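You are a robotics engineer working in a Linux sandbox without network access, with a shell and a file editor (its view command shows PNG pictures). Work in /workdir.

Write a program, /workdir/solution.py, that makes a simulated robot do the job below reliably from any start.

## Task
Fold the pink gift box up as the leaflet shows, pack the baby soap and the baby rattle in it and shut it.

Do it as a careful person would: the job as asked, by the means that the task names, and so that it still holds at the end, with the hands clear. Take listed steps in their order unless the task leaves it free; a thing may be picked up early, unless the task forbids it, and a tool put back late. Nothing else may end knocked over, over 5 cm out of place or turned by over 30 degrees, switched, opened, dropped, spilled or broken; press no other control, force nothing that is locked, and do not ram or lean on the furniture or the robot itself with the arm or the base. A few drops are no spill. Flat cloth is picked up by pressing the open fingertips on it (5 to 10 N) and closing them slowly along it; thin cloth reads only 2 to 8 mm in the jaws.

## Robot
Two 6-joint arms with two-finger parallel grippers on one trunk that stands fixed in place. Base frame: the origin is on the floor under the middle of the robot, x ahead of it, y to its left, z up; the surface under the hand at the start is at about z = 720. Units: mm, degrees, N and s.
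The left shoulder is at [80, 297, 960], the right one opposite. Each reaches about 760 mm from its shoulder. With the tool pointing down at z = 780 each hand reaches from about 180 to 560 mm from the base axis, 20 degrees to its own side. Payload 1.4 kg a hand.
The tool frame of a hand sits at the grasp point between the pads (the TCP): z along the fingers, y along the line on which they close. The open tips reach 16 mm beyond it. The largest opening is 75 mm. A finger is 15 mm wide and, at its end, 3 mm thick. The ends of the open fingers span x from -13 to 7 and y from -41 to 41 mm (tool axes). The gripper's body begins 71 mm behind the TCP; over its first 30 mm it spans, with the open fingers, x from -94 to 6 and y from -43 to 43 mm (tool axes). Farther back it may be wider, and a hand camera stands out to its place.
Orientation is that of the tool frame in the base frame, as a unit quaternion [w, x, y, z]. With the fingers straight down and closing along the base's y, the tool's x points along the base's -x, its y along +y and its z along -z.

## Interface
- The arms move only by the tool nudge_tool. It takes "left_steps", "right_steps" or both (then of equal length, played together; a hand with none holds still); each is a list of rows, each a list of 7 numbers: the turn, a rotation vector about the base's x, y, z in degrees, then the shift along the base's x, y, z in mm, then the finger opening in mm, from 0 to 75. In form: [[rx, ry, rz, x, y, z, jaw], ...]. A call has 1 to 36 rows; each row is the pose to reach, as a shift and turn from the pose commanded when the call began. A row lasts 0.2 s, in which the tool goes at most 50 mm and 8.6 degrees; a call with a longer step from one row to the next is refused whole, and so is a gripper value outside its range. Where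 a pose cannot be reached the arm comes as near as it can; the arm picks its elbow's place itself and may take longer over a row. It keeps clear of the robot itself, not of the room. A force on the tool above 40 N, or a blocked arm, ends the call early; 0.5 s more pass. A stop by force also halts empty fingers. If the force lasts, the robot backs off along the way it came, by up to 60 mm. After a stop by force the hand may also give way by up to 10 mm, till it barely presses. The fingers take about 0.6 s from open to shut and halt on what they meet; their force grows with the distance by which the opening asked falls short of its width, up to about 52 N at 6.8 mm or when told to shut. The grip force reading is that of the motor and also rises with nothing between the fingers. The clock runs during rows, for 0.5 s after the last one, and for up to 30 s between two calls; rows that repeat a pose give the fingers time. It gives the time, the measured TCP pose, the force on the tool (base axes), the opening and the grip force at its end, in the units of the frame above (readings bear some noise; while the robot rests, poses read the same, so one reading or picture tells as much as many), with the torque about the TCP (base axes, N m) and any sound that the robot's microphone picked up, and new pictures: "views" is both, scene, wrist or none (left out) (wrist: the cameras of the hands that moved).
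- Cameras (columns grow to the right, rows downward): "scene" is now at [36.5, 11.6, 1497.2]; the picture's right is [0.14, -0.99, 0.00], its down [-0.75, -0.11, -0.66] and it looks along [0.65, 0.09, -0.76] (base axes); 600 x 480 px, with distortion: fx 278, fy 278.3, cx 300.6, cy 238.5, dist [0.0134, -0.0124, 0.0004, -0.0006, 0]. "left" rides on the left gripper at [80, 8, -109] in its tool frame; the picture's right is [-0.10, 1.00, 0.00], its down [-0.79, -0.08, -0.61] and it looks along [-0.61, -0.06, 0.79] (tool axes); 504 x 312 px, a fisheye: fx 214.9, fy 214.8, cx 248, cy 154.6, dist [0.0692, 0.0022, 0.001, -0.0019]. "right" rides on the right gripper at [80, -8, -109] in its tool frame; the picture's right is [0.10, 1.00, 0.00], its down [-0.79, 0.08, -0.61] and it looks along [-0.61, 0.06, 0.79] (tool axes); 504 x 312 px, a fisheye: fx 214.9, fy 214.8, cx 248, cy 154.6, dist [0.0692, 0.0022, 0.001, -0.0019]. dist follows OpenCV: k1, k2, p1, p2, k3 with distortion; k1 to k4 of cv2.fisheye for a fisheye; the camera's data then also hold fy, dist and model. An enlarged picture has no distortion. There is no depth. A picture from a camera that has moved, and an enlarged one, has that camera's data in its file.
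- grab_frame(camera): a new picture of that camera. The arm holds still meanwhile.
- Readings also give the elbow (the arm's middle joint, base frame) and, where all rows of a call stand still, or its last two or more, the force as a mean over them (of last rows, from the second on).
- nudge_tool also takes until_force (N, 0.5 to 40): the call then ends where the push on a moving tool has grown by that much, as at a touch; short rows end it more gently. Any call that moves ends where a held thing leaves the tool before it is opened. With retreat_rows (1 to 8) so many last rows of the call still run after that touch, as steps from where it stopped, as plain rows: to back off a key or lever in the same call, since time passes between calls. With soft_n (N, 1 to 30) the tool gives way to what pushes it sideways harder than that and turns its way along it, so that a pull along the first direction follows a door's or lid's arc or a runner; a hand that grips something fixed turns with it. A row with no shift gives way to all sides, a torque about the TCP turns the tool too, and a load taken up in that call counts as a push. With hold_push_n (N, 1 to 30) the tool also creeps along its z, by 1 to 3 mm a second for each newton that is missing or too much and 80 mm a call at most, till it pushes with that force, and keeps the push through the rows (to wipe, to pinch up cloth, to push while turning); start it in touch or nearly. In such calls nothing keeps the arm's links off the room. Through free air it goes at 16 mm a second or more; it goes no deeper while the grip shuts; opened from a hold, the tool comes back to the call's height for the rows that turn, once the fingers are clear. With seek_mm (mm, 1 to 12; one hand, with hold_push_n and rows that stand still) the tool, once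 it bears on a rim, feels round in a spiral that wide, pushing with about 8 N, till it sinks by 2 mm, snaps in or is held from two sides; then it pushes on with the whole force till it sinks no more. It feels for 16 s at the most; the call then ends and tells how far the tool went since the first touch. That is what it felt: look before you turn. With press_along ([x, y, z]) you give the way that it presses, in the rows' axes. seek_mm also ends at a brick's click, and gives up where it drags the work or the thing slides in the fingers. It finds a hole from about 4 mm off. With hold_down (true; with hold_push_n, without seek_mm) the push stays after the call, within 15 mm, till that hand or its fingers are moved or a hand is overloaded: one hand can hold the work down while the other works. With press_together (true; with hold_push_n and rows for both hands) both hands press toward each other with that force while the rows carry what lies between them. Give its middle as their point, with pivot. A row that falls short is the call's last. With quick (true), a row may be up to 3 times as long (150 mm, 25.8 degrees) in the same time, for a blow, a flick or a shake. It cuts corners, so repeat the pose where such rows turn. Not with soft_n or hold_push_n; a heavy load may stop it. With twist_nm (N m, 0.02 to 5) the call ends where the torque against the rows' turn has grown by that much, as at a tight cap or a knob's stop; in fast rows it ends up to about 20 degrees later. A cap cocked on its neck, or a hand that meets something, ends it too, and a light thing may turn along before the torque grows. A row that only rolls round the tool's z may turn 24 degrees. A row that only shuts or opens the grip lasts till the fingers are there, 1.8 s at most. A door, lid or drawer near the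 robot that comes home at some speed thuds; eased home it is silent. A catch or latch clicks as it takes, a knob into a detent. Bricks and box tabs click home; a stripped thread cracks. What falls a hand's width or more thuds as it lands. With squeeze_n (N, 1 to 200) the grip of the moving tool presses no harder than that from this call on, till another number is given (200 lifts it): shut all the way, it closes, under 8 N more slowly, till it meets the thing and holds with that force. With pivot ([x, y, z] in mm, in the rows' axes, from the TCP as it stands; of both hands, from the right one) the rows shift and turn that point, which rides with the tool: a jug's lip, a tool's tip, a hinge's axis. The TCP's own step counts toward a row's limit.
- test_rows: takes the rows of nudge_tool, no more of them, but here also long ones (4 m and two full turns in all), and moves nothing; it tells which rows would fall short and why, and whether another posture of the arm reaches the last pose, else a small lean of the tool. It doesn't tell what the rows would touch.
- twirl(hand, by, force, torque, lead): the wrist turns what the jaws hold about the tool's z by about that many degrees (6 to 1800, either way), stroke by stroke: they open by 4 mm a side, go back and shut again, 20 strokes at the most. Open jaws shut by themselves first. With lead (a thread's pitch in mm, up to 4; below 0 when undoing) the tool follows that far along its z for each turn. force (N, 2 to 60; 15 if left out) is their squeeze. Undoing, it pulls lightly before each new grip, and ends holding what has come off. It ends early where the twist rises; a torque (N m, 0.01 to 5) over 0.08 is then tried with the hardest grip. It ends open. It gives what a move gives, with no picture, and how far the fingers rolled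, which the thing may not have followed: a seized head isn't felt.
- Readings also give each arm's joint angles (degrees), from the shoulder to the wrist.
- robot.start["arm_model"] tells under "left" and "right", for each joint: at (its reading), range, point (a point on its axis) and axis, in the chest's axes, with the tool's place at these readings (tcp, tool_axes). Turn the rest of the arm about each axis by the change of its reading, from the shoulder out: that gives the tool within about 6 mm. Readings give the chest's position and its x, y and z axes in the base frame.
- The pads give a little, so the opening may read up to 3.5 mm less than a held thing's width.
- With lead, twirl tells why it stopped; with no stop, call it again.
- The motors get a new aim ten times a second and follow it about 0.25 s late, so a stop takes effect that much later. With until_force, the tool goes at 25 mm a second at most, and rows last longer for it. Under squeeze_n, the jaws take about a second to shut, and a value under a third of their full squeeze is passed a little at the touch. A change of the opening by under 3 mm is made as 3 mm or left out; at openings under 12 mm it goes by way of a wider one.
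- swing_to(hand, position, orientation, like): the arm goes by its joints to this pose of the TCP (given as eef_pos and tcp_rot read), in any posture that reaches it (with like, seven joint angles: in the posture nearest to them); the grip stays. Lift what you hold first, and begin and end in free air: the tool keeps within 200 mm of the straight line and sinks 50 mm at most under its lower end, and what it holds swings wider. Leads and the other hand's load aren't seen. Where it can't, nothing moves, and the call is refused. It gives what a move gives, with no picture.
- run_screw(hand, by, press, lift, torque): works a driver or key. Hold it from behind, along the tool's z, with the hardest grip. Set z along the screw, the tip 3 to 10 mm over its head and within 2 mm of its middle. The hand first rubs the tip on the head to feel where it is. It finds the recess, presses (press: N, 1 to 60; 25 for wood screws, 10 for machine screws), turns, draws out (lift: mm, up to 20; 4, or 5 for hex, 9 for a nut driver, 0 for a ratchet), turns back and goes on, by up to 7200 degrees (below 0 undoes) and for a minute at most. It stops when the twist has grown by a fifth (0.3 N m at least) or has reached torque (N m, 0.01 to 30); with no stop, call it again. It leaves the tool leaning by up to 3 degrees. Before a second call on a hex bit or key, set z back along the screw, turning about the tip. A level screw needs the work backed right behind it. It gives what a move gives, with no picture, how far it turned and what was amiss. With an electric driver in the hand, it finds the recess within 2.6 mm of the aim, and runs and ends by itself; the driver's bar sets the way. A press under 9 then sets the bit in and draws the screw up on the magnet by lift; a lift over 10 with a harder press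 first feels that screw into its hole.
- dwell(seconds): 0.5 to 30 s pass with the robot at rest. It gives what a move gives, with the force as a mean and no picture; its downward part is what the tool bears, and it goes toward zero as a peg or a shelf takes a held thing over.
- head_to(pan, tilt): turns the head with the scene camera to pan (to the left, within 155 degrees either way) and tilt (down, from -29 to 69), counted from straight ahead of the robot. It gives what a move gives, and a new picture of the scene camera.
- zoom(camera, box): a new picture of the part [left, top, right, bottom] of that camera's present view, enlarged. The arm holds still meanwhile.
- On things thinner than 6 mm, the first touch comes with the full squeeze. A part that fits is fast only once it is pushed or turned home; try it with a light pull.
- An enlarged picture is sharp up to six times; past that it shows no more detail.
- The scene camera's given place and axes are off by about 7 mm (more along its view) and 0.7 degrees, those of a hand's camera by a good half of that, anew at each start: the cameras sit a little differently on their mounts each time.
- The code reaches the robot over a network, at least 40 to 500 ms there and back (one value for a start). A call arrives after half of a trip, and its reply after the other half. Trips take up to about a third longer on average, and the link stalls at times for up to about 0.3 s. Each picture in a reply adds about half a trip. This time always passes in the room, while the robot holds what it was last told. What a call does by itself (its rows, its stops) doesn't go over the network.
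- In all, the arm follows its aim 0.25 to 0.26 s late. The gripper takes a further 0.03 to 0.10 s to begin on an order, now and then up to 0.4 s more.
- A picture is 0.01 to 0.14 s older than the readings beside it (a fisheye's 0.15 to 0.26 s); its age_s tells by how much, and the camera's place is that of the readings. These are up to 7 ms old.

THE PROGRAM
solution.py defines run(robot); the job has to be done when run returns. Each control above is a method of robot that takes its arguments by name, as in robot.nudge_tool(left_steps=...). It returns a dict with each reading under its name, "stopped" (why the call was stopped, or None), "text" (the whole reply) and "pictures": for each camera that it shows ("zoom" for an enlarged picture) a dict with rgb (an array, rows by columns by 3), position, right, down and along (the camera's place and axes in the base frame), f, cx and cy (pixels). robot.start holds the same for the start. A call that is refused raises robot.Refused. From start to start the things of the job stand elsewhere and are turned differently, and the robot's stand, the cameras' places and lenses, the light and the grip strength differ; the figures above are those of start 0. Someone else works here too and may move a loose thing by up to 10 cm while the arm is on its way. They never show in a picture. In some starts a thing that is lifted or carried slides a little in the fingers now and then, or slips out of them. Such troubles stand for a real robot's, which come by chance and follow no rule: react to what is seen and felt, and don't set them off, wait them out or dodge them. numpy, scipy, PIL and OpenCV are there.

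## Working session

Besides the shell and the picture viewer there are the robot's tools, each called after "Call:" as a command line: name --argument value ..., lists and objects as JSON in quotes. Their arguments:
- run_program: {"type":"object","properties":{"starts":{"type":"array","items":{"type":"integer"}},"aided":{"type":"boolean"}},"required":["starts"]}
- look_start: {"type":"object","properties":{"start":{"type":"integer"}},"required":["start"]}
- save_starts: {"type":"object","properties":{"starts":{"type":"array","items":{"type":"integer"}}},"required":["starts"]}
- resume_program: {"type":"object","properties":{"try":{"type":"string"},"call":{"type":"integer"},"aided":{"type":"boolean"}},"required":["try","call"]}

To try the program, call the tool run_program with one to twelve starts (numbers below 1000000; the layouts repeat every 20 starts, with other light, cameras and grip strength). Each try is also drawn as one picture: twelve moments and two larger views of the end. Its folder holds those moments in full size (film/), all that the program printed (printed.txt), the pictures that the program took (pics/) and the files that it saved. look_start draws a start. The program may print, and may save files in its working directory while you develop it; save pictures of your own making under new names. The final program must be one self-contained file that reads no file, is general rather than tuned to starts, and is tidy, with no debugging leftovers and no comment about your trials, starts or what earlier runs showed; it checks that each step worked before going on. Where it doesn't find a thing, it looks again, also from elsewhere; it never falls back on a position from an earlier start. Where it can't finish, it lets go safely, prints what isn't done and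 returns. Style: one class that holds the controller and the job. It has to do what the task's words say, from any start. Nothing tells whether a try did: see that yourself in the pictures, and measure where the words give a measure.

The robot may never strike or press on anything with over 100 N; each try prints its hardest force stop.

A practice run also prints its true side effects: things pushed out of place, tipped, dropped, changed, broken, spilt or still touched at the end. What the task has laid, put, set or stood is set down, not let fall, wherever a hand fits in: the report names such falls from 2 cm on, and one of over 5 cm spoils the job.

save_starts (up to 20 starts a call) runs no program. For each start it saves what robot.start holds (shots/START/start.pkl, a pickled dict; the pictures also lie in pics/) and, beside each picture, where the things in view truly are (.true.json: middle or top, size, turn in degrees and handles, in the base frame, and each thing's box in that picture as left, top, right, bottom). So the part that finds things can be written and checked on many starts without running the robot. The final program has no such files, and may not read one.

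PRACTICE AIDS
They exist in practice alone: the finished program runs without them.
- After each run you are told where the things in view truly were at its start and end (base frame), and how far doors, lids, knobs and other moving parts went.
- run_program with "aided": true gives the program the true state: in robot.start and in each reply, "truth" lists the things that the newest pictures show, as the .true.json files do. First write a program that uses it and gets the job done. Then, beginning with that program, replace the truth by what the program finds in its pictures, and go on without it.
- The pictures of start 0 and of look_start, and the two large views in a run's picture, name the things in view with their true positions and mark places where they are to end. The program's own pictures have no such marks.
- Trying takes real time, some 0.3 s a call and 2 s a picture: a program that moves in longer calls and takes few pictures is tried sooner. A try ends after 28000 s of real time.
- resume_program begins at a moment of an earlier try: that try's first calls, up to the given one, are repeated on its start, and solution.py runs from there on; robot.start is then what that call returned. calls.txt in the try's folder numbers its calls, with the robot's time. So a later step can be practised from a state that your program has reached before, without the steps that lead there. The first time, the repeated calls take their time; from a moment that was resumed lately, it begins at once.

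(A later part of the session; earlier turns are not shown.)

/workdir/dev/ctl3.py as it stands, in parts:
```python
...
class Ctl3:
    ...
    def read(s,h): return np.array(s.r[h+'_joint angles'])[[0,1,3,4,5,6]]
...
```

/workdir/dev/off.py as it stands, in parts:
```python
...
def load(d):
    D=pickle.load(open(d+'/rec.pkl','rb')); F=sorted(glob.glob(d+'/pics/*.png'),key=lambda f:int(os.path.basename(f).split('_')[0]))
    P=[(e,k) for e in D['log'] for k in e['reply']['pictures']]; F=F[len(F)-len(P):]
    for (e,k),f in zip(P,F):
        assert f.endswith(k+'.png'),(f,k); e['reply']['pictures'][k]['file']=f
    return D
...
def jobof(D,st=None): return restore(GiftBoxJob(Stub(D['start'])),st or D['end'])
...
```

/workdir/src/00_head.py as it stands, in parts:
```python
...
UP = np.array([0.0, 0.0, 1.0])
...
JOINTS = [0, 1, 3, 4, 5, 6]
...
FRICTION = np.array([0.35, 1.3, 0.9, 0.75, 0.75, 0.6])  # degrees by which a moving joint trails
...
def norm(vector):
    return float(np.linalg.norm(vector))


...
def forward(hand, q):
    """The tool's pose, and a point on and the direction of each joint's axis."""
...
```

Call:
run_program --starts '[0,4,8,13,15,9]' --aided true

```text
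start 0: the program crashed; ended at 281 s after 173 calls; force stops 0; side effects: gift box is still touched; picture: runs/044_start0/film.png
truly, at the start (base frame, mm): pink gift box middle [429.0, 115.0, 721.0], turned 178.0 degrees; baby soap middle [547.0, 313.0, 729.0], turned 113.0 degrees; pink gift box inside top [429.0, 113.0, 723.0], turned 178.0 degrees; baby rattle middle [533.0, -309.0, 729.0], turned 130.0 degrees; pink gift box inner wall middle [434.0, 268.0, 721.0], turned to -0.0 degrees (shut 90.0, open 0.0); pink gift box wall top middle [433.0, 238.0, 721.0], turned to -0.0 degrees (shut 90.0, open 0.0); pink gift box front wall middle [432.0, 208.0, 721.0], turned to -0.0 degrees (shut 90.0, open 0.0); pink gift box right front ear middle [319.0, 211.0, 721.0], turned to -0.0 degrees (shut 90.0, open 0.0); pink gift box left front ear middle [545.0, 204.0, 721.0], turned to -0.0 degrees (shut 90.0, open 0.0); pink gift box right side middle [316.0, 119.0, 721.0], turned to -0.0 degrees (shut 90.0, open 0.0); pink gift box left side middle [542.0, 112.0, 721.0], turned to -0.0 degrees (shut 90.0, open 0.0); pink gift box back wall middle [426.0, 22.0, 721.0], turned to -0.0 degrees (shut 90.0, open 0.0); pink gift box right back ear middle [313.0, 26.0, 721.0], turned to 0.0 degrees (shut 90.0, open 0.0); pink gift box left back ear middle [539.0, 19.0, 721.0], turned to 0.0 degrees (shut 90.0, open 0.0); pink gift box lid middle [423.0, -66.0, 721.0], turned to -0.0 degrees (shut 90.0, open 0.0); pink gift box right lid wing middle [321.0, -66.0, 721.0], turned to 0.0 degrees (shut 90.0, open 0.0)
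truly, at the end (base frame, mm): pink gift box middle [385.0, 49.0, 721.0], turned 178.0 degrees; baby soap middle [547.0, 313.0, 729.0], turned 113.0 degrees; pink gift box inside top [385.0, 47.0, 723.0], turned 178.0 degrees; baby rattle middle [533.0, -309.0, 729.0], turned 130.0 degrees; pink gift box right front ear middle [293.0, 144.0, 747.0], turned to -1.1 degrees (shut 90.0, open 0.0); pink gift box right side middle [290.0, 51.0, 747.0], turned to 71.9 degrees (shut 90.0, open 0.0); pink gift box front wall middle [388.0, 142.0, 721.0], turned to 0.0 degrees (shut 90.0, open 0.0); pink gift box wall top middle [389.0, 172.0, 722.0], turned to 3.5 degrees (shut 90.0, open 0.0); pink gift box inner wall middle [390.0, 200.0, 727.0], turned to 8.5 degrees (shut 90.0, open 0.0); pink gift box right back ear middle [287.0, -41.0, 747.0], turned to -1.1 degrees (shut 90.0, open 0.0); pink gift box back wall middle [382.0, -45.0, 721.0], turned to 0.0 degrees (shut 90.0, open 0.0); pink gift box left front ear middle [501.0, 138.0, 722.0], turned to 0.0 degrees (shut 90.0, open 0.0); pink gift box left side middle [498.0, 45.0, 722.0], turned to 0.0 degrees (shut 90.0, open 0.0); pink gift box right lid wing middle [278.0, -133.0, 722.0], turned to 0.0 degrees (shut 90.0, open 0.0); pink gift box left back ear middle [495.0, -47.0, 722.0], turned to 0.0 degrees (shut 90.0, open 0.0); pink gift box lid middle [380.0, -133.0, 721.0], turned to -0.0 degrees (shut 90.0, open 0.0)
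truly, parts that move: pink gift box inner wall turns from 90 (shut) to 0 (open) degrees: -0 at the start, -0.2 to 29.4 on the way, 8.5 at the end; pink gift box wall top turns from 90 (shut) to 0 (open) degrees: -0 at the start, -0 to 19.1 on the way, 3.5 at the end; pink gift box front wall turns from 90 (shut) to 0 (open) degrees: -0 at the start, -0.1 to 0.1 on the way, 0 at the end; pink gift box right front ear turns from 90 (shut) to 0 (open) degrees: -0 at the start, -8.7 to -0 on the way, -1.1 at the end; pink gift box left front ear turns from 90 (shut) to 0 (open) degrees: -0 at the start, -0 to -0 on the way, 0 at the end; pink gift box right side turns from 90 (shut) to 0 (open) degrees: -0 at the start, -0 to 139.1 on the way, 71.9 at the end; pink gift box left side turns from 90 (shut) to 0 (open) degrees: -0 at the start, -0 to -0 on the way, 0 at the end; pink gift box back wall turns from 90 (shut) to 0 (open) degrees: -0 at the start, -0 to -0 on the way, 0 at the end
Traceback (most recent call last):
  File "solution.py", line 1002, in run
    try: job(s,r)
         ~~~^^^^^
  File "solution.py", line 1042, in job
    for n in('right side','left side'): s.fold_up(L,n,87,162,6,20)
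                                        ~~~~~~~~~^^^^^^^^^^^^^^^^^
  File "solution.py", line 881, in fold_up
    self.sweep_over(hand, name, bend, seconds, most_press)
    ~~~~~~~~~~~~~~~^^^^^^^^^^^^^^^^^^^^^^^^^^^^^^^^^^^^^^^
  File "solution.py", line 864, in sweep_over
    self.work(hand, poses + over + (poses + over)[-1:], squeeze_n=25)
    ~~~~~~~~~^^^^^^^^^^^^^^^^^^^^^^^^^^^^^^^^^^^^^^^^^^^^^^^^^^^^^^^^
  File "solution.py", line 499, in work
    self.go(hand, [self.placed(pose) for pose in poses], speed, turning, **options)
    ~~~~~~~^^^^^^^^^^^^^^^^^^^^^^^^^^^^^^^^^^^^^^^^^^^^^^^^^^^^^^^^^^^^^^^^^^^^^^^^
  File "solution.py", line 489, in go
    self.play((hand, self.line(hand, poses, speed, turning)), **options)
                     ~~~~~~~~~^^^^^^^^^^^^^^^^^^^^^^^^^^^^^
  File "solution.py", line 426, in line
    q = self.joints_for(hand, pose, q)
  File "solution.py", line 413, in joints_for
    raise RuntimeError(f'the {hand.name} hand cannot reach {np.round(pose.p)}')
RuntimeError: the left hand cannot reach [348.  93. 751.]

start 4: the program crashed; ended at 257 s after 168 calls; force stops 0; side effects: gift box is still touched; picture: runs/044_start4/film.png
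truly, at the start (base frame, mm): pink gift box middle [277.0, -57.0, 721.0], turned 143.0 degrees; baby soap middle [494.0, 169.0, 729.0], turned 52.0 degrees; pink gift box inside top [276.0, -58.0, 723.0], turned 143.0 degrees; baby rattle middle [413.0, -407.0, 729.0], turned 72.0 degrees; right pink door handle screw middle [441.0, 633.0, 884.0], turned to 0.0 degrees (shut 0.0, open 720.0); right pink door pivot pin middle [408.0, 650.0, 866.0], slid to -0.0 (shut 0.0, open 8.0); pink gift box left back ear middle [312.0, -199.0, 721.0], turned to 0.0 degrees (shut 90.0, open 0.0); pink gift box left lid wing middle [248.0, -265.0, 721.0], turned to 0.0 degrees (shut 90.0, open 0.0); screwdriver middle [618.0, 401.0, 733.0], turned 42.0 degrees; pink gift box left side middle [368.0, -125.0, 721.0], turned to -0.0 degrees (shut 90.0, open 0.0); loose right pink cabinet door middle [592.0, 677.0, 855.0], turned 132.0 degrees; pink gift box back wall middle [221.0, -132.0, 721.0], turned to -0.0 degrees (shut 90.0, open 0.0); pink gift box lid middle [168.0, -202.0, 721.0], turned to -0.0 degrees (shut 90.0, open 0.0); gift box leaflet middle [626.0, -252.0, 853.0], turned -98.0 degrees; pink gift box lid flap middle [118.0, -269.0, 721.0], turned to 0.0 degrees (shut 90.0, open 0.0); pink gift box left front ear middle [423.0, -51.0, 721.0], turned to -0.0 degrees (shut 90.0, open 0.0)
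truly, at the end (base frame, mm): pink gift box middle [376.0, 44.0, 721.0], turned 157.0 degrees; baby soap middle [518.0, 207.0, 729.0], turned 58.0 degrees; pink gift box inside top [375.0, 43.0, 723.0], turned 157.0 degrees; baby rattle middle [413.0, -407.0, 729.0], turned 72.0 degrees; pink gift box right front ear middle [308.0, 173.0, 722.0], turned to 0.0 degrees (shut 90.0, open 0.0); pink gift box right side middle [271.0, 88.0, 722.0], turned to 0.0 degrees (shut 90.0, open 0.0); pink gift box front wall middle [412.0, 130.0, 722.0], turned to 0.0 degrees (shut 90.0, open 0.0); pink gift box wall top middle [424.0, 158.0, 722.0], turned to 0.7 degrees (shut 90.0, open 0.0); pink gift box right back ear middle [236.0, 3.0, 722.0], turned to 0.0 degrees (shut 90.0, open 0.0); pink gift box inner wall middle [435.0, 184.0, 727.0], turned to 12.0 degrees (shut 90.0, open 0.0); pink gift box back wall middle [339.0, -42.0, 722.0], turned to -0.0 degrees (shut 90.0, open 0.0); pink gift box left front ear middle [516.0, 85.0, 722.0], turned to 0.0 degrees (shut 90.0, open 0.0); pink gift box right lid wing middle [210.0, -86.0, 722.0], turned to 0.0 degrees (shut 90.0, open 0.0); pink gift box left side middle [480.0, 0.0, 722.0], turned to 0.0 degrees (shut 90.0, open 0.0); pink gift box lid middle [305.0, -123.0, 722.0], turned to 0.0 degrees (shut 90.0, open 0.0); pink gift box left back ear middle [444.0, -85.0, 722.0], turned to 0.1 degrees (shut 90.0, open 0.0)
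truly, parts that move: right pink door handle screw turns from 0 (shut) to 720 (open) degrees: 0 at the start, 0 to 0 on the way, 0 at the end; right pink door pivot pin slides from 0 (shut) to 8 (open) mm: -0 at the start, -0 to -0 on the way, -0 at the end; pink gift box left back ear turns from 90 (shut) to 0 (open) degrees: 0 at the start, 0 to 0.1 on the way, 0.1 at the end; pink gift box left lid wing turns from 90 (shut) to 0 (open) degrees: 0 at the start, 0 to 0 on the way, 0 at the end; pink gift box left side turns from 90 (shut) to 0 (open) degrees: -0 at the start, -0 to -0 on the way, 0 at the end; pink gift box back wall turns from 90 (shut) to 0 (open) degrees: -0 at the start, -0 to -0 on the way, -0 at the end; pink gift box lid turns from 90 (shut) to 0 (open) degrees: -0 at the start, -0 to -0 on the way, 0 at the end; pink gift box lid flap turns from 90 (shut) to 0 (open) degrees: 0 at the start, 0 to 0 on the way, 0 at the end
NOTE 168 256.9  ["left hand out of reach, approached as far as the arm can: row 10 (row 10: the arm would meet the robot's body; short by 3.0 mm and 1.0 degrees)"]
Traceback (most recent call last):
  File "solution.py", line 1002, in run
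    try: job(s,r)
         ~~~^^^^^
  File "solution.py", line 1042, in job
    for n in('right side','left side'): s.fold_up(L,n,87,162,6,20)
                                        ~~~~~~~~~^^^^^^^^^^^^^^^^^
  File "solution.py", line 879, in fold_up
    self.pinch_up(hand, name, min(bend, 124), seconds * (bend < 124))
    ~~~~~~~~~~~~~^^^^^^^^^^^^^^^^^^^^^^^^^^^^^^^^^^^^^^^^^^^^^^^^^^^^
  File "solution.py", line 830, in pinch_up
    inset = self.land(hand, name)
  File "solution.py", line 823, in land
    self.work(hand, [straddle(name, inset, -2.2, SPAN), straddle(name, inset, -2.2, SPAN, pin=21, press=6)], 3.4)
    ~~~~~~~~~^^^^^^^^^^^^^^^^^^^^^^^^^^^^^^^^^^^^^^^^^^^^^^^^^^^^^^^^^^^^^^^^^^^^^^^^^^^^^^^^^^^^^^^^^^^^^^^^^^^^
  File "solution.py", line 499, in work
    self.go(hand, [self.placed(pose) for pose in poses], speed, turning, **options)
    ~~~~~~~^^^^^^^^^^^^^^^^^^^^^^^^^^^^^^^^^^^^^^^^^^^^^^^^^^^^^^^^^^^^^^^^^^^^^^^^
  File "solution.py", line 489, in go
    self.play((hand, self.line(hand, poses, speed, turning)), **options)
    ~~~~~~~~~^^^^^^^^^^^^^^^^^^^^^^^^^^^^^^^^^^^^^^^^^^^^^^^^^^^^^^^^^^^
  File "solution.py", line 1017, in wrapped
    try: return old(*a,**k)
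                ~~~^^^^^^^^
  File "solution.py", line 484, in play
    raise RuntimeError(stopped or 'a hand fell short of its way')
RuntimeError: a hand fell short of its way

start 8: the program crashed; ended at 317 s after 182 calls; force stops 0; side effects: gift box is still touched; picture: runs/044_start8/film.png
truly, at the start (base frame, mm): pink gift box middle [301.0, 37.0, 721.0], turned 159.0 degrees; baby soap middle [496.0, 259.0, 729.0], turned 179.0 degrees; pink gift box inside top [300.0, 36.0, 723.0], turned 159.0 degrees; baby rattle middle [519.0, -275.0, 729.0], turned 177.0 degrees; pink gift box inner wall middle [355.0, 180.0, 721.0], turned to 0.0 degrees (shut 90.0, open 0.0); pink gift box wall top middle [345.0, 152.0, 721.0], turned to -0.0 degrees (shut 90.0, open 0.0); pink gift box front wall middle [334.0, 124.0, 721.0], turned to -0.0 degrees (shut 90.0, open 0.0); pink gift box left front ear middle [440.0, 83.0, 721.0], turned to -0.0 degrees (shut 90.0, open 0.0); pink gift box right front ear middle [228.0, 164.0, 721.0], turned to -0.0 degrees (shut 90.0, open 0.0); pink gift box left side middle [407.0, -3.0, 721.0], turned to -0.0 degrees (shut 90.0, open 0.0); pink gift box right side middle [195.0, 77.0, 721.0], turned to -0.0 degrees (shut 90.0, open 0.0); pink gift box lid flap middle [207.0, -210.0, 721.0], turned to 0.0 degrees (shut 90.0, open 0.0); screwdriver middle [580.0, -419.0, 731.0], turned 84.0 degrees; pink gift box back wall middle [268.0, -50.0, 721.0], turned to -0.0 degrees (shut 90.0, open 0.0); pink gift box left back ear middle [374.0, -90.0, 721.0], turned to 0.0 degrees (shut 90.0, open 0.0); pink gift box left lid wing middle [330.0, -171.0, 721.0], turned to 0.0 degrees (shut 90.0, open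 0.0)
truly, at the end (base frame, mm): pink gift box middle [376.0, 40.0, 721.0], turned 162.0 degrees; baby soap middle [496.0, 259.0, 729.0], turned 179.0 degrees; pink gift box inside top [376.0, 38.0, 723.0], turned 162.0 degrees; baby rattle middle [519.0, -275.0, 729.0], turned 177.0 degrees; pink gift box right front ear middle [302.0, 162.0, 736.0], turned to 0.0 degrees (shut 90.0, open 0.0); pink gift box right side middle [273.0, 75.0, 736.0], turned to 32.1 degrees (shut 90.0, open 0.0); pink gift box front wall middle [406.0, 129.0, 722.0], turned to 0.0 degrees (shut 90.0, open 0.0); pink gift box wall top middle [415.0, 157.0, 722.0], turned to 3.3 degrees (shut 90.0, open 0.0); pink gift box right back ear middle [243.0, -13.0, 736.0], turned to 0.0 degrees (shut 90.0, open 0.0); pink gift box inner wall middle [424.0, 184.0, 728.0], turned to 11.1 degrees (shut 90.0, open 0.0); pink gift box back wall middle [347.0, -48.0, 722.0], turned to 0.0 degrees (shut 90.0, open 0.0); pink gift box left front ear middle [513.0, 92.0, 722.0], turned to 0.0 degrees (shut 90.0, open 0.0); pink gift box left side middle [483.0, 4.0, 722.0], turned to 0.0 degrees (shut 90.0, open 0.0); pink gift box right lid wing middle [221.0, -102.0, 722.0], turned to 0.0 degrees (shut 90.0, open 0.0); pink gift box lid middle [319.0, -132.0, 722.0], turned to -0.0 degrees (shut 90.0, open 0.0); pink gift box left back ear middle [454.0, -84.0, 722.0], turned to 0.1 degrees (shut 90.0, open 0.0)
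truly, parts that move: pink gift box inner wall turns from 90 (shut) to 0 (open) degrees: 0 at the start, 0 to 32.4 on the way, 11.1 at the end; pink gift box wall top turns from 90 (shut) to 0 (open) degrees: -0 at the start, -0 to 16.6 on the way, 3.3 at the end; pink gift box front wall turns from 90 (shut) to 0 (open) degrees: -0 at the start, -0 to 0.1 on the way, 0 at the end; pink gift box left front ear turns from 90 (shut) to 0 (open) degrees: -0 at the start, -0 to -0 on the way, 0 at the end; pink gift box right front ear turns from 90 (shut) to 0 (open) degrees: -0 at the start, -0 to -0 on the way, 0 at the end; pink gift box left side turns from 90 (shut) to 0 (open) degrees: -0 at the start, -0 to -0 on the way, 0 at the end; pink gift box right side turns from 90 (shut) to 0 (open) degrees: -0 at the start, -0 to 69.6 on the way, 32.1 at the end; pink gift box lid flap turns from 90 (shut) to 0 (open) degrees: 0 at the start, 0 to 0 on the way, 0 at the end
Traceback (most recent call last):
  File "solution.py", line 1002, in run
    try: job(s,r)
         ~~~^^^^^
  File "solution.py", line 1042, in job
    for n in('right side','left side'): s.fold_up(L,n,87,162,6,20)
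                                        ~~~~~~~~~^^^^^^^^^^^^^^^^^
  File "solution.py", line 881, in fold_up
    self.sweep_over(hand, name, bend, seconds, most_press)
    ~~~~~~~~~~~~~~~^^^^^^^^^^^^^^^^^^^^^^^^^^^^^^^^^^^^^^^
  File "solution.py", line 864, in sweep_over
    self.work(hand, poses + over + (poses + over)[-1:], squeeze_n=25)
    ~~~~~~~~~^^^^^^^^^^^^^^^^^^^^^^^^^^^^^^^^^^^^^^^^^^^^^^^^^^^^^^^^
  File "solution.py", line 499, in work
    self.go(hand, [self.placed(pose) for pose in poses], speed, turning, **options)
    ~~~~~~~^^^^^^^^^^^^^^^^^^^^^^^^^^^^^^^^^^^^^^^^^^^^^^^^^^^^^^^^^^^^^^^^^^^^^^^^
  File "solution.py", line 489, in go
    self.play((hand, self.line(hand, poses, speed, turning)), **options)
                     ~~~~~~~~~^^^^^^^^^^^^^^^^^^^^^^^^^^^^^
  File "solution.py", line 426, in line
    q = self.joints_for(hand, pose, q)
  File "solution.py", line 413, in joints_for
    raise RuntimeError(f'the {hand.name} hand cannot reach {np.round(pose.p)}')
RuntimeError: the left hand cannot reach [335. 100. 745.]

start 13: the program crashed; ended at 311 s after 190 calls; force stops 0; side effects: gift box is still touched; picture: runs/044_start13/film.png
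truly, at the start (base frame, mm): pink gift box middle [467.0, -39.0, 721.0], turned 151.0 degrees; baby soap middle [633.0, 181.0, 729.0], turned 73.0 degrees; pink gift box inside top [466.0, -40.0, 723.0], turned 151.0 degrees; baby rattle middle [644.0, -381.0, 729.0], turned 114.0 degrees; pink gift box lid flap middle [339.0, -271.0, 721.0], turned to 0.0 degrees (shut 90.0, open 0.0); pink gift box lid middle [380.0, -198.0, 721.0], turned to -0.0 degrees (shut 90.0, open 0.0); pink gift box left lid wing middle [467.0, -249.0, 721.0], turned to 0.0 degrees (shut 90.0, open 0.0); pink gift box right lid wing middle [289.0, -151.0, 721.0], turned to 0.0 degrees (shut 90.0, open 0.0); loose right pink cabinet door middle [742.0, 677.0, 855.0], turned 132.0 degrees; screwdriver middle [768.0, 401.0, 733.0], turned 42.0 degrees
truly, at the end (base frame, mm): pink gift box middle [375.0, 40.0, 721.0], turned 161.0 degrees; baby soap middle [633.0, 181.0, 729.0], turned 73.0 degrees; pink gift box inside top [374.0, 38.0, 723.0], turned 161.0 degrees; baby rattle middle [644.0, -381.0, 729.0], turned 114.0 degrees; pink gift box right front ear middle [302.0, 162.0, 737.0], turned to 0.0 degrees (shut 90.0, open 0.0); pink gift box right side middle [272.0, 75.0, 737.0], turned to 34.8 degrees (shut 90.0, open 0.0); pink gift box front wall middle [405.0, 128.0, 722.0], turned to 0.0 degrees (shut 90.0, open 0.0); pink gift box wall top middle [414.0, 157.0, 722.0], turned to 3.7 degrees (shut 90.0, open 0.0); pink gift box right back ear middle [243.0, -13.0, 737.0], turned to 0.0 degrees (shut 90.0, open 0.0); pink gift box inner wall middle [423.0, 184.0, 728.0], turned to 9.1 degrees (shut 90.0, open 0.0); pink gift box back wall middle [345.0, -48.0, 722.0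], turned to 0.0 degrees (shut 90.0, open 0.0); pink gift box left front ear middle [511.0, 91.0, 722.0], turned to 0.0 degrees (shut 90.0, open 0.0); pink gift box left side middle [482.0, 4.0, 722.0], turned to 0.0 degrees (shut 90.0, open 0.0); pink gift box right lid wing middle [219.0, -102.0, 722.0], turned to 0.0 degrees (shut 90.0, open 0.0); pink gift box lid middle [317.0, -132.0, 722.0], turned to -0.0 degrees (shut 90.0, open 0.0); pink gift box left back ear middle [452.0, -84.0, 722.0], turned to 0.0 degrees (shut 90.0, open 0.0)
truly, parts that move: pink gift box lid flap turns from 90 (shut) to 0 (open) degrees: 0 at the start, 0 to 0 on the way, 0 at the end; pink gift box lid turns from 90 (shut) to 0 (open) degrees: -0 at the start, -0 to -0 on the way, -0 at the end; pink gift box left lid wing turns from 90 (shut) to 0 (open) degrees: 0 at the start, 0 to 0 on the way, 0 at the end; pink gift box right lid wing turns from 90 (shut) to 0 (open) degrees: 0 at the start, 0 to 0 on the way, 0 at the end; pink gift box right front ear turns from 90 (shut) to 0 (open) degrees: -0 at the start, -0 to -0 on the way, 0 at the end; pink gift box right side turns from 90 (shut) to 0 (open) degrees: -0 at the start, -0 to 73.8 on the way, 34.8 at the end; pink gift box inner wall turns from 90 (shut) to 0 (open) degrees: -0 at the start, -0 to 30.1 on the way, 9.1 at the end; pink gift box wall top turns from 90 (shut) to 0 (open) degrees: -0 at the start, -0 to 19 on the way, 3.7 at the end
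Traceback (most recent call last):
  File "solution.py", line 1002, in run
    try: job(s,r)
         ~~~^^^^^
  File "solution.py", line 1042, in job
    for n in('right side','left side'): s.fold_up(L,n,87,162,6,20)
                                        ~~~~~~~~~^^^^^^^^^^^^^^^^^
  File "solution.py", line 881, in fold_up
    self.sweep_over(hand, name, bend, seconds, most_press)
    ~~~~~~~~~~~~~~~^^^^^^^^^^^^^^^^^^^^^^^^^^^^^^^^^^^^^^^
  File "solution.py", line 864, in sweep_over
    self.work(hand, poses + over + (poses + over)[-1:], squeeze_n=25)
    ~~~~~~~~~^^^^^^^^^^^^^^^^^^^^^^^^^^^^^^^^^^^^^^^^^^^^^^^^^^^^^^^^
  File "solution.py", line 499, in work
    self.go(hand, [self.placed(pose) for pose in poses], speed, turning, **options)
    ~~~~~~~^^^^^^^^^^^^^^^^^^^^^^^^^^^^^^^^^^^^^^^^^^^^^^^^^^^^^^^^^^^^^^^^^^^^^^^^
  File "solution.py", line 489, in go
    self.play((hand, self.line(hand, poses, speed, turning)), **options)
                     ~~~~~~~~~^^^^^^^^^^^^^^^^^^^^^^^^^^^^^
  File "solution.py", line 426, in line
    q = self.joints_for(hand, pose, q)
  File "solution.py", line 413, in joints_for
    raise RuntimeError(f'the {hand.name} hand cannot reach {np.round(pose.p)}')
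RuntimeError: the left hand cannot reach [334. 100. 745.]

start 15: the program crashed; ended at 566 s after 266 calls; force stops 0; side effects: gift box front is still touched; picture: runs/044_start15/film.png
truly, at the start (base frame, mm): pink gift box middle [365.0, 31.0, 721.0], turned -155.0 degrees; baby soap middle [562.0, 244.0, 729.0], turned -156.0 degrees; pink gift box inside top [365.0, 30.0, 723.0], turned -155.0 degrees; baby rattle middle [603.0, -325.0, 729.0], turned 7.0 degrees; right pink door pivot pin middle [508.0, 749.0, 866.0], slid to -0.0 (shut 0.0, open 8.0); pink gift box inner wall middle [299.0, 169.0, 721.0], turned to -0.0 degrees (shut 90.0, open 0.0); pink gift box right lid wing middle [352.0, -179.0, 721.0], turned to 0.0 degrees (shut 90.0, open 0.0); cabinet top panel middle [334.0, -765.0, 740.0], turned -94.0 degrees; pink gift box left front ear middle [427.0, 164.0, 721.0], turned to -0.0 degrees (shut 90.0, open 0.0); screwdriver middle [718.0, 501.0, 733.0], turned 42.0 degrees; pink gift box wall top middle [312.0, 143.0, 721.0], turned to -0.0 degrees (shut 90.0, open 0.0); pink gift box lid flap middle [479.0, -208.0, 721.0], turned to 0.0 degrees (shut 90.0, open 0.0); loose right pink cabinet door middle [692.0, 777.0, 855.0], turned 132.0 degrees; pink gift box front wall middle [325.0, 116.0, 721.0], turned to -0.0 degrees (shut 90.0, open 0.0)
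truly, at the end (base frame, mm): pink gift box middle [371.0, 35.0, 722.0], turned -156.0 degrees; baby soap middle [562.0, 244.0, 729.0], turned -156.0 degrees; pink gift box inside top [371.0, 34.0, 723.0], turned -156.0 degrees; baby rattle middle [603.0, -325.0, 729.0], turned 7.0 degrees; pink gift box front wall middle [332.0, 120.0, 721.0], turned to -0.0 degrees (shut 90.0, open 0.0); pink gift box wall top middle [320.0, 148.0, 722.0], turned to 1.1 degrees (shut 90.0, open 0.0); pink gift box inner wall middle [308.0, 174.0, 727.0], turned to 10.4 degrees (shut 90.0, open 0.0); pink gift box right front ear middle [241.0, 71.0, 749.0], turned to -37.7 degrees (shut 90.0, open 0.0); pink gift box right side middle [293.0, 0.0, 748.0], turned to 92.4 degrees (shut 90.0, open 0.0); pink gift box left front ear middle [428.0, 157.0, 749.0], turned to -36.6 degrees (shut 90.0, open 0.0); pink gift box left side middle [448.0, 71.0, 748.0], turned to 92.7 degrees (shut 90.0, open 0.0); pink gift box back wall middle [409.0, -49.0, 722.0], turned to -0.0 degrees (shut 90.0, open 0.0); pink gift box right back ear middle [312.0, -86.0, 749.0], turned to -38.0 degrees (shut 90.0, open 0.0); pink gift box left back ear middle [500.0, -1.0, 749.0], turned to -36.6 degrees (shut 90.0, open 0.0); pink gift box lid middle [446.0, -130.0, 722.0], turned to 0.0 degrees (shut 90.0, open 0.0); pink gift box right lid wing middle [354.0, -174.0, 722.0], turned to 0.0 degrees (shut 90.0, open 0.0)
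truly, parts that move: right pink door pivot pin slides from 0 (shut) to 8 (open) mm: -0 at the start, -0 to -0 on the way, -0 at the end; pink gift box inner wall turns from 90 (shut) to 0 (open) degrees: -0 at the start, -0 to 31.2 on the way, 10.4 at the end; pink gift box right lid wing turns from 90 (shut) to 0 (open) degrees: 0 at the start, 0 to 0 on the way, 0 at the end; pink gift box left front ear turns from 90 (shut) to 0 (open) degrees: -0 at the start, -76 to 0.3 on the way, -36.6 at the end; pink gift box wall top turns from 90 (shut) to 0 (open) degrees: -0 at the start, -0 to 14.1 on the way, 1.1 at the end; pink gift box lid flap turns from 90 (shut) to 0 (open) degrees: 0 at the start, 0 to 0 on the way, 0 at the end; pink gift box front wall turns from 90 (shut) to 0 (open) degrees: -0 at the start, -0.1 to 0.5 on the way, -0 at the end; pink gift box right front ear turns from 90 (shut) to 0 (open) degrees: -0 at the start, -74.9 to -0 on the way, -37.7 at the end
NOTE 266 565.3  ["left hand out of reach, approached as far as the arm can: row 8 (row 8: the arm would meet the robot's body; short by 4.0 mm and 1.0 degrees)"]
Traceback (most recent call last):
  File "solution.py", line 1002, in run
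    try: job(s,r)
         ~~~^^^^^
  File "solution.py", line 1043, in job
    s.hold(L,(20,-86),turn(x=20)@tool_axes([0,-1,0]),4,18); s.fold_ears(R,'back'); s.rise(L); s.park(L)
    ~~~~~~^^^^^^^^^^^^^^^^^^^^^^^^^^^^^^^^^^^^^^^^^^^^^^^^
  File "solution.py", line 796, in hold
    self.work(hand, [pose, vary(pose, force=-UP * force)], speed=3)
    ~~~~~~~~~^^^^^^^^^^^^^^^^^^^^^^^^^^^^^^^^^^^^^^^^^^^^^^^^^^^^^^
  File "solution.py", line 499, in work
    self.go(hand, [self.placed(pose) for pose in poses], speed, turning, **options)
    ~~~~~~~^^^^^^^^^^^^^^^^^^^^^^^^^^^^^^^^^^^^^^^^^^^^^^^^^^^^^^^^^^^^^^^^^^^^^^^^
  File "solution.py", line 489, in go
    self.play((hand, self.line(hand, poses, speed, turning)), **options)
    ~~~~~~~~~^^^^^^^^^^^^^^^^^^^^^^^^^^^^^^^^^^^^^^^^^^^^^^^^^^^^^^^^^^^
  File "solution.py", line 1017, in wrapped
    try: return old(*a,**k)
                ~~~^^^^^^^^
  File "solution.py", line 484, in play
    raise RuntimeError(stopped or 'a hand fell short of its way')
RuntimeError: a hand fell short of its way

start 9: the program crashed; ended at 278 s after 180 calls; force stops 0; side effects: gift box is still touched; picture: runs/044_start9/film.png
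truly, at the start (base frame, mm): pink gift box middle [388.0, 127.0, 721.0], turned 155.0 degrees; baby soap middle [602.0, 291.0, 729.0], turned -119.0 degrees; pink gift box inside top [388.0, 126.0, 723.0], turned 155.0 degrees; baby rattle middle [578.0, -238.0, 729.0], turned 117.0 degrees; cabinet top panel middle [334.0, -715.0, 740.0], turned -94.0 degrees; screwdriver middle [680.0, -369.0, 731.0], turned 84.0 degrees; pink gift box right front ear middle [325.0, 259.0, 721.0], turned to -0.0 degrees (shut 90.0, open 0.0); pink gift box inner wall middle [453.0, 265.0, 721.0], turned to -0.0 degrees (shut 90.0, open 0.0); pink gift box wall top middle [441.0, 239.0, 721.0], turned to -0.0 degrees (shut 90.0, open 0.0); pink gift box front wall middle [428.0, 212.0, 721.0], turned to -0.0 degrees (shut 90.0, open 0.0); pink gift box lid flap middle [276.0, -112.0, 721.0], turned to 0.0 degrees (shut 90.0, open 0.0); pink gift box right side middle [286.0, 175.0, 721.0], turned to -0.0 degrees (shut 90.0, open 0.0)
truly, at the end (base frame, mm): pink gift box middle [382.0, 43.0, 721.0], turned 165.0 degrees; baby soap middle [602.0, 291.0, 729.0], turned -119.0 degrees; pink gift box inside top [381.0, 42.0, 723.0], turned 165.0 degrees; baby rattle middle [578.0, -238.0, 729.0], turned 117.0 degrees; pink gift box right front ear middle [301.0, 161.0, 735.0], turned to 0.1 degrees (shut 90.0, open 0.0); pink gift box right side middle [276.0, 72.0, 735.0], turned to 30.3 degrees (shut 90.0, open 0.0); pink gift box front wall middle [406.0, 133.0, 722.0], turned to 0.2 degrees (shut 90.0, open 0.0); pink gift box wall top middle [414.0, 162.0, 722.0], turned to 3.8 degrees (shut 90.0, open 0.0); pink gift box right back ear middle [252.0, -17.0, 735.0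], turned to 0.0 degrees (shut 90.0, open 0.0); pink gift box inner wall middle [422.0, 190.0, 728.0], turned to 9.5 degrees (shut 90.0, open 0.0); pink gift box back wall middle [357.0, -47.0, 722.0], turned to 0.0 degrees (shut 90.0, open 0.0); pink gift box left front ear middle [515.0, 103.0, 722.0], turned to 0.0 degrees (shut 90.0, open 0.0); pink gift box left side middle [491.0, 13.0, 722.0], turned to 0.0 degrees (shut 90.0, open 0.0); pink gift box right lid wing middle [235.0, -108.0, 722.0], turned to 0.0 degrees (shut 90.0, open 0.0); pink gift box lid middle [334.0, -132.0, 722.0], turned to -0.0 degrees (shut 90.0, open 0.0); pink gift box left back ear middle [466.0, -76.0, 722.0], turned to 0.1 degrees (shut 90.0, open 0.0)
truly, parts that move: pink gift box right front ear turns from 90 (shut) to 0 (open) degrees: -0 at the start, -0 to 0.1 on the way, 0.1 at the end; pink gift box inner wall turns from 90 (shut) to 0 (open) degrees: -0 at the start, -0 to 29.4 on the way, 9.5 at the end; pink gift box wall top turns from 90 (shut) to 0 (open) degrees: -0 at the start, -0 to 17.7 on the way, 3.8 at the end; pink gift box front wall turns from 90 (shut) to 0 (open) degrees: -0 at the start, -0.1 to 0.2 on the way, 0.2 at the end; pink gift box lid flap turns from 90 (shut) to 0 (open) degrees: 0 at the start, 0 to 0 on the way, 0 at the end; pink gift box right side turns from 90 (shut) to 0 (open) degrees: -0 at the start, -0 to 65.2 on the way, 30.3 at the end; pink gift box right back ear turns from 90 (shut) to 0 (open) degrees: 0 at the start, 0 to 0 on the way, 0 at the end; pink gift box left front ear turns from 90 (shut) to 0 (open) degrees: -0 at the start, -0 to -0 on the way, 0 at the end
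Traceback (most recent call last):
  File "solution.py", line 1002, in run
    try: job(s,r)
         ~~~^^^^^
  File "solution.py", line 1042, in job
    for n in('right side','left side'): s.fold_up(L,n,87,162,6,20)
                                        ~~~~~~~~~^^^^^^^^^^^^^^^^^
  File "solution.py", line 881, in fold_up
    self.sweep_over(hand, name, bend, seconds, most_press)
    ~~~~~~~~~~~~~~~^^^^^^^^^^^^^^^^^^^^^^^^^^^^^^^^^^^^^^^
  File "solution.py", line 864, in sweep_over
    self.work(hand, poses + over + (poses + over)[-1:], squeeze_n=25)
    ~~~~~~~~~^^^^^^^^^^^^^^^^^^^^^^^^^^^^^^^^^^^^^^^^^^^^^^^^^^^^^^^^
  File "solution.py", line 499, in work
    self.go(hand, [self.placed(pose) for pose in poses], speed, turning, **options)
    ~~~~~~~^^^^^^^^^^^^^^^^^^^^^^^^^^^^^^^^^^^^^^^^^^^^^^^^^^^^^^^^^^^^^^^^^^^^^^^^
  File "solution.py", line 489, in go
    self.play((hand, self.line(hand, poses, speed, turning)), **options)
                     ~~~~~~~~~^^^^^^^^^^^^^^^^^^^^^^^^^^^^^
  File "solution.py", line 426, in line
    q = self.joints_for(hand, pose, q)
  File "solution.py", line 413, in joints_for
    raise RuntimeError(f'the {hand.name} hand cannot reach {np.round(pose.p)}')
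RuntimeError: the left hand cannot reach [335. 103. 745.]
```

```bash
cd /workdir && cut -c1-170 runs/044_start0/trace.txt | head -50; grep -h -E "LOOK|drag" runs/044_start13/trace.txt | head -12 | cut -c1-170
```

```text
9 11 tag:1013 l [ 91 -33 172][116  39 172] j75 g0 F[ 4 -3 -1] [429. 115. 178.]   
13 15 tag:1013 l [ 35 -63  59][ 31  -3 106] j75 g0 F[0 0 1] [429. 115. 178.]   
17 20 tag:1013 l [ 70 -24  66][ 71  19 129] j75 g0 F[-3 -1 -4] [429. 115. 178.]   
21 26 tag:1013 l [10 26 82][ 69  65 108] j75 g0 F[ 5 -2  1] [429. 115. 178.]   
24 30 tag:1013 l [ 138 -298  195][ 137 -222  196] j75 g0 F[-3 -2  1] [429. 115. 178.]   
25 33 tag:1013 r [109 192 173][ 80 262 172] j75 g0 F[ 5  3 -1] [429. 115. 178.]   
29 38 tag:1013 r [ 26 229 105][ 25 289  58] j75 g0 F[-1  1  2] [429. 115. 178.]   
33 43 tag:1013 r [ 64 211 130][ 60 254  67] j75 g0 F[-4  0 -2] [429. 115. 178.]   
37 48 tag:1013 r [ 64 166 108][  2 202  82] j75 g0 F[5 3 1] [429. 115. 178.]   
40 53 tag:1013 r [115 457 195][112 533 195] j75 g0 F[-3  1  1] [429. 115. 178.]   
41 56 tag:1013 l [  4 -23  81][ 5 28 81] j50 g0 F[ 5 -1 -1] [429. 115. 178.]   
44 LOOK tag:1013 [0.91] err [ 0.4 -2.3  0.1]  
45 60 tag:1013 l [  6 -20  11][ 7 31 11] j50 g0 F[0 0 1] [429. 115. 178.]   
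46 62 tag:1013 l [  4 -19   3][ 4 32  3] j50 g0 F[-1  0 19] [429. 115. 178.]   
47 67 tag:1013 l [52 55  3][ 51 107   3] j50 g2 F[-5 -4  9] [382.  52. 179.]   
48 70 tag:1013 l [  4 -20  81][ 4 31 81] j50 g0 F[ 2  0 -3] [380.  51. 179.]   
49 73 tag:1013 l [  77 -378  196][  75 -302  195] j75 g0 F[-4 -1  0] [380.  51. 179.]   
51 LOOK tag:1013 [0.9] err [ 0.9 -2.5 -0.4]  
52 77 tag:1013 l [ 43 -98 173][ 69 -27 173] j75 g0 F[ 6 -2 -1] [380.  51. 179.]   
55 81 tag:1013 l [ -11 -128   59][-14 -68 106] j75 g0 F[-1  0  1] [380.  51. 179.]   
58 85 tag:1013 l [ 22 -91  67][ 24 -48 130] j75 g0 F[-3  0 -1] [380.  51. 179.]   
61 90 tag:1013 l [-37 -41  83][ 22  -2 108] j75 g0 F[ 5 -2  1] [380.  51. 179.]   
64 94 tag:1013 l [  7 -59 118][ 77 -63  88] j75 g0 F[-2  2 -1] [380.  51. 179.]   
67 99 tag:1013 l [-16 -58  68][ 52 -44 100] j75 g0 F[ 7 -4  0] [380.  51. 179.]   
70 103 tag:1013 l [-84 -52  71][-20 -93  73] j75 g0 F[-4  2  0] [380.  51. 179.]   
73 110 tag:1013 l [ 23 -19  83][72 36 65] j75 g0 F[-2  4 -1] [380.  51. 179.]   
76 115 tag:1013 l [60 -8 75][ 8 45 93] j75 g0 F[-2  3 -1] [380.  51. 179.]   
79 119 tag:1013 l [-32 -49 120][-60  21 109] j75 g0 F[ 5 -5  0] [380.  51. 179.]   
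82 124 tag:1013 l [  19 -176   73][  53 -109   72] j75 g0 F[-4  2 -1] [380.  51. 179.]   
85 128 tag:1013 l [  88 -369  194][  86 -293  193] j75 g0 F[ 0  0 -2] [380.  51. 179.]   
86 130 tag:1013 r [ 65 127 173][ 36 198 173] j75 g0 F[ 4  2 -1] [380.  51. 179.]   
89 134 tag:1013 r [-18 163 106][-18 223  59] j75 g0 F[0 0 2] [380.  51. 179.]   
92 138 tag:1013 r [ 20 146 129][ 17 188  67] j75 g0 F[-2  0 -2] [380.  51. 179.]   
95 144 tag:1013 r [ 19  99 108][-43 136  83] j75 g0 F[5 2 0] [380.  51. 179.]   
98 148 tag:1013 r [ 68 164  89][ -1 156 120] j75 g0 F[-3 -3 -1] [380.  51. 179.]   
101 153 tag:1013 r [ 47 143  99][-21 154  68] j75 g0 F[7 4 0] [380.  51. 179.]   
104 157 tag:1013 r [-26 189  73][-88 145  72] j75 g0 F[-5 -2  0] [380.  51. 179.]   
107 163 tag:1013 r [71 66 64][ 19 119  82] j75 g0 F[-3 -3  0] [380.  51. 179.]   
110 169 tag:1013 r [ 9 53 95][ 59 108  77] j75 g0 F[-3 -4 -1] [380.  51. 179.]   
113 173 tag:1013 r [-61  71 110][-36 143 120] j75 g0 F[6 3 0] [380.  51. 179.]   
116 178 tag:1013 r [ 46 207  72][  8 273  73] j75 g0 F[-3 -1 -2] [380.  51. 179.]   
119 182 tag:1013 r [ 69 393 194][ 67 469 195] j75 g0 F[ 1  0 -2] [380.  51. 179.]   
121 LOOK tag:1013 [0.91] err [ 0.7 -2.6 -0.5]  
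122 188 tag:1013 l [   5 -181   79][   7 -105   82] j75 g0 F[ 4 -1  0] [380.  51. 179.]   
125 LOOK tag:1013 [0.9] err [ 0.8 -2.6 -0.5]  
126 191 tag:1013 l [   7 -183    9][   7 -107   12] j75 g0 F[0 0 1] [380.  51. 179.]   
127 194 tag:1013 l [   6 -183   -2][   6 -107    1] j75 g0 F[-1  2 30] [380.  51. 179.]   
128 200 tag:1013 l [   3 -178    0][   3 -107    3] j70 g10 F[-1 -2 29] [380.  52. 179.]   
129 203 tag:1013 l [   4 -162   42][   5 -112    5] j61 g5 F[ 2 -4 24] [380.  52. 179.]  inner=29.4 top=19.1 
130 206 tag:1013 l [   2 -187   19][   1 -111    8] j75 g0 F[ 0  0 -2] [380.  50. 179.]  inner=8.5 top=3.5 
44 LOOK tag:1013 [0.87] err [0.6 0.3 0.6]  
53 LOOK tag:1013 [0.05, 0.86] err [ 0.7 -0.6 -0.2]  
57 LOOK tag:1013 [0.89] err [ 0.8 -0.6 -0.3]  
66 LOOK tag:1013 [0.08, 0.85] err [ 1.2 -1.   0.1]  
70 LOOK tag:1013 [0.88] err [ 1.4 -1.   0.1]  
77 LOOK tag:1013 [0.85] err [ 1.2 -0.6 -0.1]  
147 LOOK tag:1013 [0.84] err [ 1.1 -0.9 -0. ]  
151 LOOK tag:1013 [0.84] err [ 1.1 -0.9 -0. ]  
159 LOOK tag:1013 [0.84] err [ 1.2 -1.3 -0. ] inner=11(9) 
164 LOOK tag:1013 [0.73] err [ 1.3 -1.2 -0.1]  
172 LOOK tag:1013 [0.71] err [ 1.  -1.5  0.7] sR=8(16) eFR=5(0) eBR=4(0) 
180 LOOK tag:1013 [0.66] err [ 0.5 -1.1  0.6] sR=6(28) eFR=5(0) eBR=5(0) 
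```

```bash
cd /workdir && grep -E "LOOK|sweep|pinch" runs/044_start15/trace.txt | tail -52 | cut -c1-170
```

```text
44 LOOK tag:1013 [0.88] err [-2.8 -0.9  0.3]  
53 LOOK tag:1013 [0.08, 0.88] err [-2.9 -1.5  0.3]  
57 LOOK tag:1013 [0.89] err [-2.8 -1.6  0.3]  
66 LOOK tag:1013 [0.07, 0.88] err [-2.6 -1.8  0.2]  
70 LOOK tag:1013 [0.85] err [-2.6 -1.8  0.2]  
79 LOOK tag:1013 [0.07, 0.89] err [-2.5 -0.9  0.2]  
149 LOOK tag:1013 [0.9] err [-2.4 -1.5  0.3]  
153 LOOK tag:1013 [0.86] err [-2.4 -1.5  0.3]  
161 LOOK tag:1013 [0.85] err [-2.8 -1.6  0.3] inner=11(10) 
166 LOOK tag:1013 [0.76] err [-2.9 -1.7  0.2]  
174 LOOK tag:1013 [0.74] err [-3.1 -2.4 -0.1] sR=18(19) eFR=0(0) eBR=1(0) 
182 LOOK tag:1013 [0.71] err [-2.8 -1.8  0.4] sR=15(33) eFR=-3(0) eBR=3(0) 
191 LOOK tag:1013 [0.63] err [-2.7 -2.5 -0.3] sR=64(64) eFR=0(-0) eBR=0(0) 
198 LOOK tag:1013 [0.64] err [-2.7 -1.9 -0.1] sR=74(74) eFR=0(-0) eBR=-0(-0) 
205 LOOK tag:1013 [0.6] err [-2.6 -2.2 -0.1] sR=78(78) eFR=0(-0) eBR=-0(-0) 
213 LOOK tag:1013 [0.68] err [-2.9 -1.7 -0. ] sR=93(93) eFR=-38(-38) eBR=-39(-38) 
218 LOOK tag:1013 [0.93] err [-2.6 -1.5 -0.1]  
226 LOOK tag:1013 [0.91] err [-2.5 -2.   0.1] sL=16(18) eFL=0(0) eBL=1(0) 
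235 LOOK tag:1013 [0.9] err [-2.9 -1.5 -0.5] sL=27(27) eFL=1(0) eBL=1(0) 
244 LOOK tag:1013 [0.83] err [-2.6 -1.9  0.4] sL=62(61) eFL=1(0) eBL=-0(0) 
251 LOOK tag:1013 [0.78] err [-2.  -1.5  0.4] sL=75(74) eFL=-0(-1) eBL=-0(-0) 
259 LOOK tag:1013 [0.87] err [-2.9 -1.3  0.4] sL=93(93) eFL=-36(-37) eBL=-37(-37) 
264 LOOK tag:1013 [0.91] err [-2.9 -1.4  0.5]  
```

```bash
cd /workdir && grep -E "^(20[0-9]|21[0-3]|25[0-9]) " runs/044_start15/trace.txt | cut -c1-150 | sed 's/tag:1013//'; cat > dev/t24.py <<'EOF'
exec(open('dev/off.py').read())
A={0:[],1:[]}
for d in sorted(glob.glob('runs/044*')):
    D=load(d); s=jobof(D); prev=[None,None]
    for i,e in enumerate(D['log'][:-1]):
        if e['call']=='dwell':
            for k,h in enumerate(s.hands):
                H=e['state']['hands'][k]; q=np.array(e['reply'][h.name+'_joint angles'])[JOINTS]
                if (prev[k] is None or abs(H['q']-prev[k]).max()>1) and norm(H['way'].force)==0 and prev[k] is not None:
                    p,R,P,Ax=forward(h,q); lever=(np.cross(p-R@[44,0,90]-P,-UP)*Ax).sum(1)
                    A[k].append(np.r_[H['sent']-q,H['lag']/FRICTION,q-H['q'],lever,forward(h,q)[0]-forward(h,H['q'])[0],'survey' in str(D['log'][i+1]['where']) or 'sight' in str(D['log'][i+1]['where'])])
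                prev[k]=H['q']
for k in A:
    M=np.array(A[k]); print(k,len(M),'xyz err mean',M[:,24:27].mean(0),'sd',M[:,24:27].std(0),'nonsurvey',M[M[:,27]==0,24:27].mean(0),M[M[:,27]==0,24:27].std(0))
    for j in range(6):
        X=np.c_[M[:,6+j],np.ones(len(M)),M[:,18+j]/400]; c=np.linalg.lstsq(X,M[:,j],rcond=None)[0]; r=M[:,j]-X@c
        full=abs(M[:,6+j])>.99
        print(' J',j,c,'sd',round(r.std(),2),'full+',M[M[:,6+j]>.99,j].mean().round(2),M[M[:,6+j]>.99,j].std().round(2),'full-',M[M[:,6+j]<-.99,j].mean().round(2),M[M[:,6+j]<-.99,j].std().round(2),'err',M[:,12+j].mean().round(2),M[:,12+j].std().round(2))
EOF
python3 dev/t24.py
```

```text
200 396  l [ 35 -49  -1][110 -49  -4] j75 g0 F[ 2  1 29] [ 379.   41. -157.]   
201 401  l [ 34 -50   5][ 63 -49  25] j34 g0 F[ 0  3 24] [ 378.   41. -157.]  front=0 eFR=-10.8 sR=140.1 eBR=-10.8 
202 406  l [ 32 -46   7][108 -46   8] j75 g0 F[-1  0 -3] [ 378.   41. -157.]  eFR=-0.3 sR=77.8 eBR=-0.3 
205 LOOK  [0.6] err [-2.6 -2.2 -0.1] sR=78(78) eFR=0(-0) eBR=-0(-0) 
206 410  l [ 28 -47  11][104 -48   9] j75 g0 F[-3  5 -2] [ 378.   41. -157.]   
207 413  l [ 31 -50  -1][106 -50  -4] j75 g0 F[-1  0 28] [ 378.   41. -157.]   
208 419  l [ 38 -50   9][ 62 -50  21] j25 g6 F[ 0  3 25] [ 377.   40. -157.]  eFR=-25.5 sR=148.2 eBR=-25.7 
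209 426  [ 377.   40. -157.]  eFR=-74.9 sR=160 eBR=-74.8 
210 431  l [ 29 -46   7][105 -46   8] j75 g0 F[ 0  0 -3] [ 377.   40. -157.]  eFR=-38 sR=93.4 eBR=-38 
213 LOOK  [0.68] err [-2.9 -1.7 -0. ] sR=93(93) eFR=-38(-38) eBR=-39(-38) 
251 LOOK  [0.78] err [-2.  -1.5  0.4] sL=75(74) eFL=-0(-1) eBL=-0(-0) 
252 527  l [-109  -46    9][-33 -45  11] j75 g0 F[-3  4 -2] [ 370.   35. -156.]   
253 529  l [-103  -46   -3][-27 -46   0] j75 g0 F[ 1  0 30] [ 370.   35. -156.]   
254 535  l [-59 -46  18][-36 -46   7] j25 g6 F[-1  1 23] [ 371.   36. -156.]  eFL=-24.1 sL=147.7 eBL=-24.2 
255 542  [ 371.   35. -156.]  eFL=-76 sL=160.5 eBL=-76 
256 547  l [-108  -46    8][-32 -46   8] j75 g0 F[-1  2 -3] [ 371.   35. -156.]  eFL=-36.6 sL=92.7 eBL=-36.6 
259 LOOK  [0.87] err [-2.9 -1.3  0.4] sL=93(93) eFL=-36(-37) eBL=-37(-37) 
0 168 xyz err mean [-1.54  0.22 -0.65] sd [1.87 2.21 1.65] nonsurvey [-1.76 -0.5  -0.35] [2.03 2.68 1.7 ]
 J 0 [ 0.22 -0.05  0.  ] sd 0.19 full+ 0.17 0.23 full- -0.27 0.18 err 0.01 0.34
 J 1 [ 1.34  1.25 -1.44] sd 0.25 full+ 1.17 0.25 full- -1.24 0.32 err 0.01 0.34
 J 2 [ 0.8   0.25 -0.65] sd 0.33 full+ 0.68 0.23 full- -0.92 0.4 err 0.12 0.35
 J 3 [ 0.5  -0.03 -2.53] sd 0.27 full+ 0.49 0.28 full- -0.66 0.32 err 0.09 0.39
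 J 4 [ 0.52  0.06 -3.27] sd 0.23 full+ 0.58 0.26 full- -0.61 0.31 err -0.01 0.35
 J 5 [  0.56   0.01 -97.97] sd 0.19 full+ 0.57 0.2 full- -0.55 0.19 err -0.02 0.21
1 103 xyz err mean [-1.41 -0.69 -0.96] sd [1.58 1.78 1.63] nonsurvey [-2.55 -1.04  1.53] [1.18 1.17 0.97]
 J 0 [ 0.28 -0.03  0.  ] sd 0.15 full+ 0.25 0.17 full- -0.3 0.14 err -0.03 0.26
 J 1 [ 1.24  0.82 -0.94] sd 0.25 full+ 1.16 0.25 full- -1.18 0.28 err 0.0 0.35
 J 2 [ 0.86 -0.45  0.46] sd 0.32 full+ 0.66 0.26 full- -1.04 0.4 err 0.2 0.33
 J 3 [ 0.56 -0.01 -2.88] sd 0.3 full+ 0.58 0.31 full- -0.77 0.36 err 0.06 0.37
 J 4 [ 0.6   0.06 -3.05] sd 0.2 full+ 0.69 0.18 full- -0.75 0.33 err 0.03 0.28
 J 5 [  0.58   0.02 366.54] sd 0.17 full+ 0.6 0.2 full- -0.55 0.15 err -0.04 0.19
```

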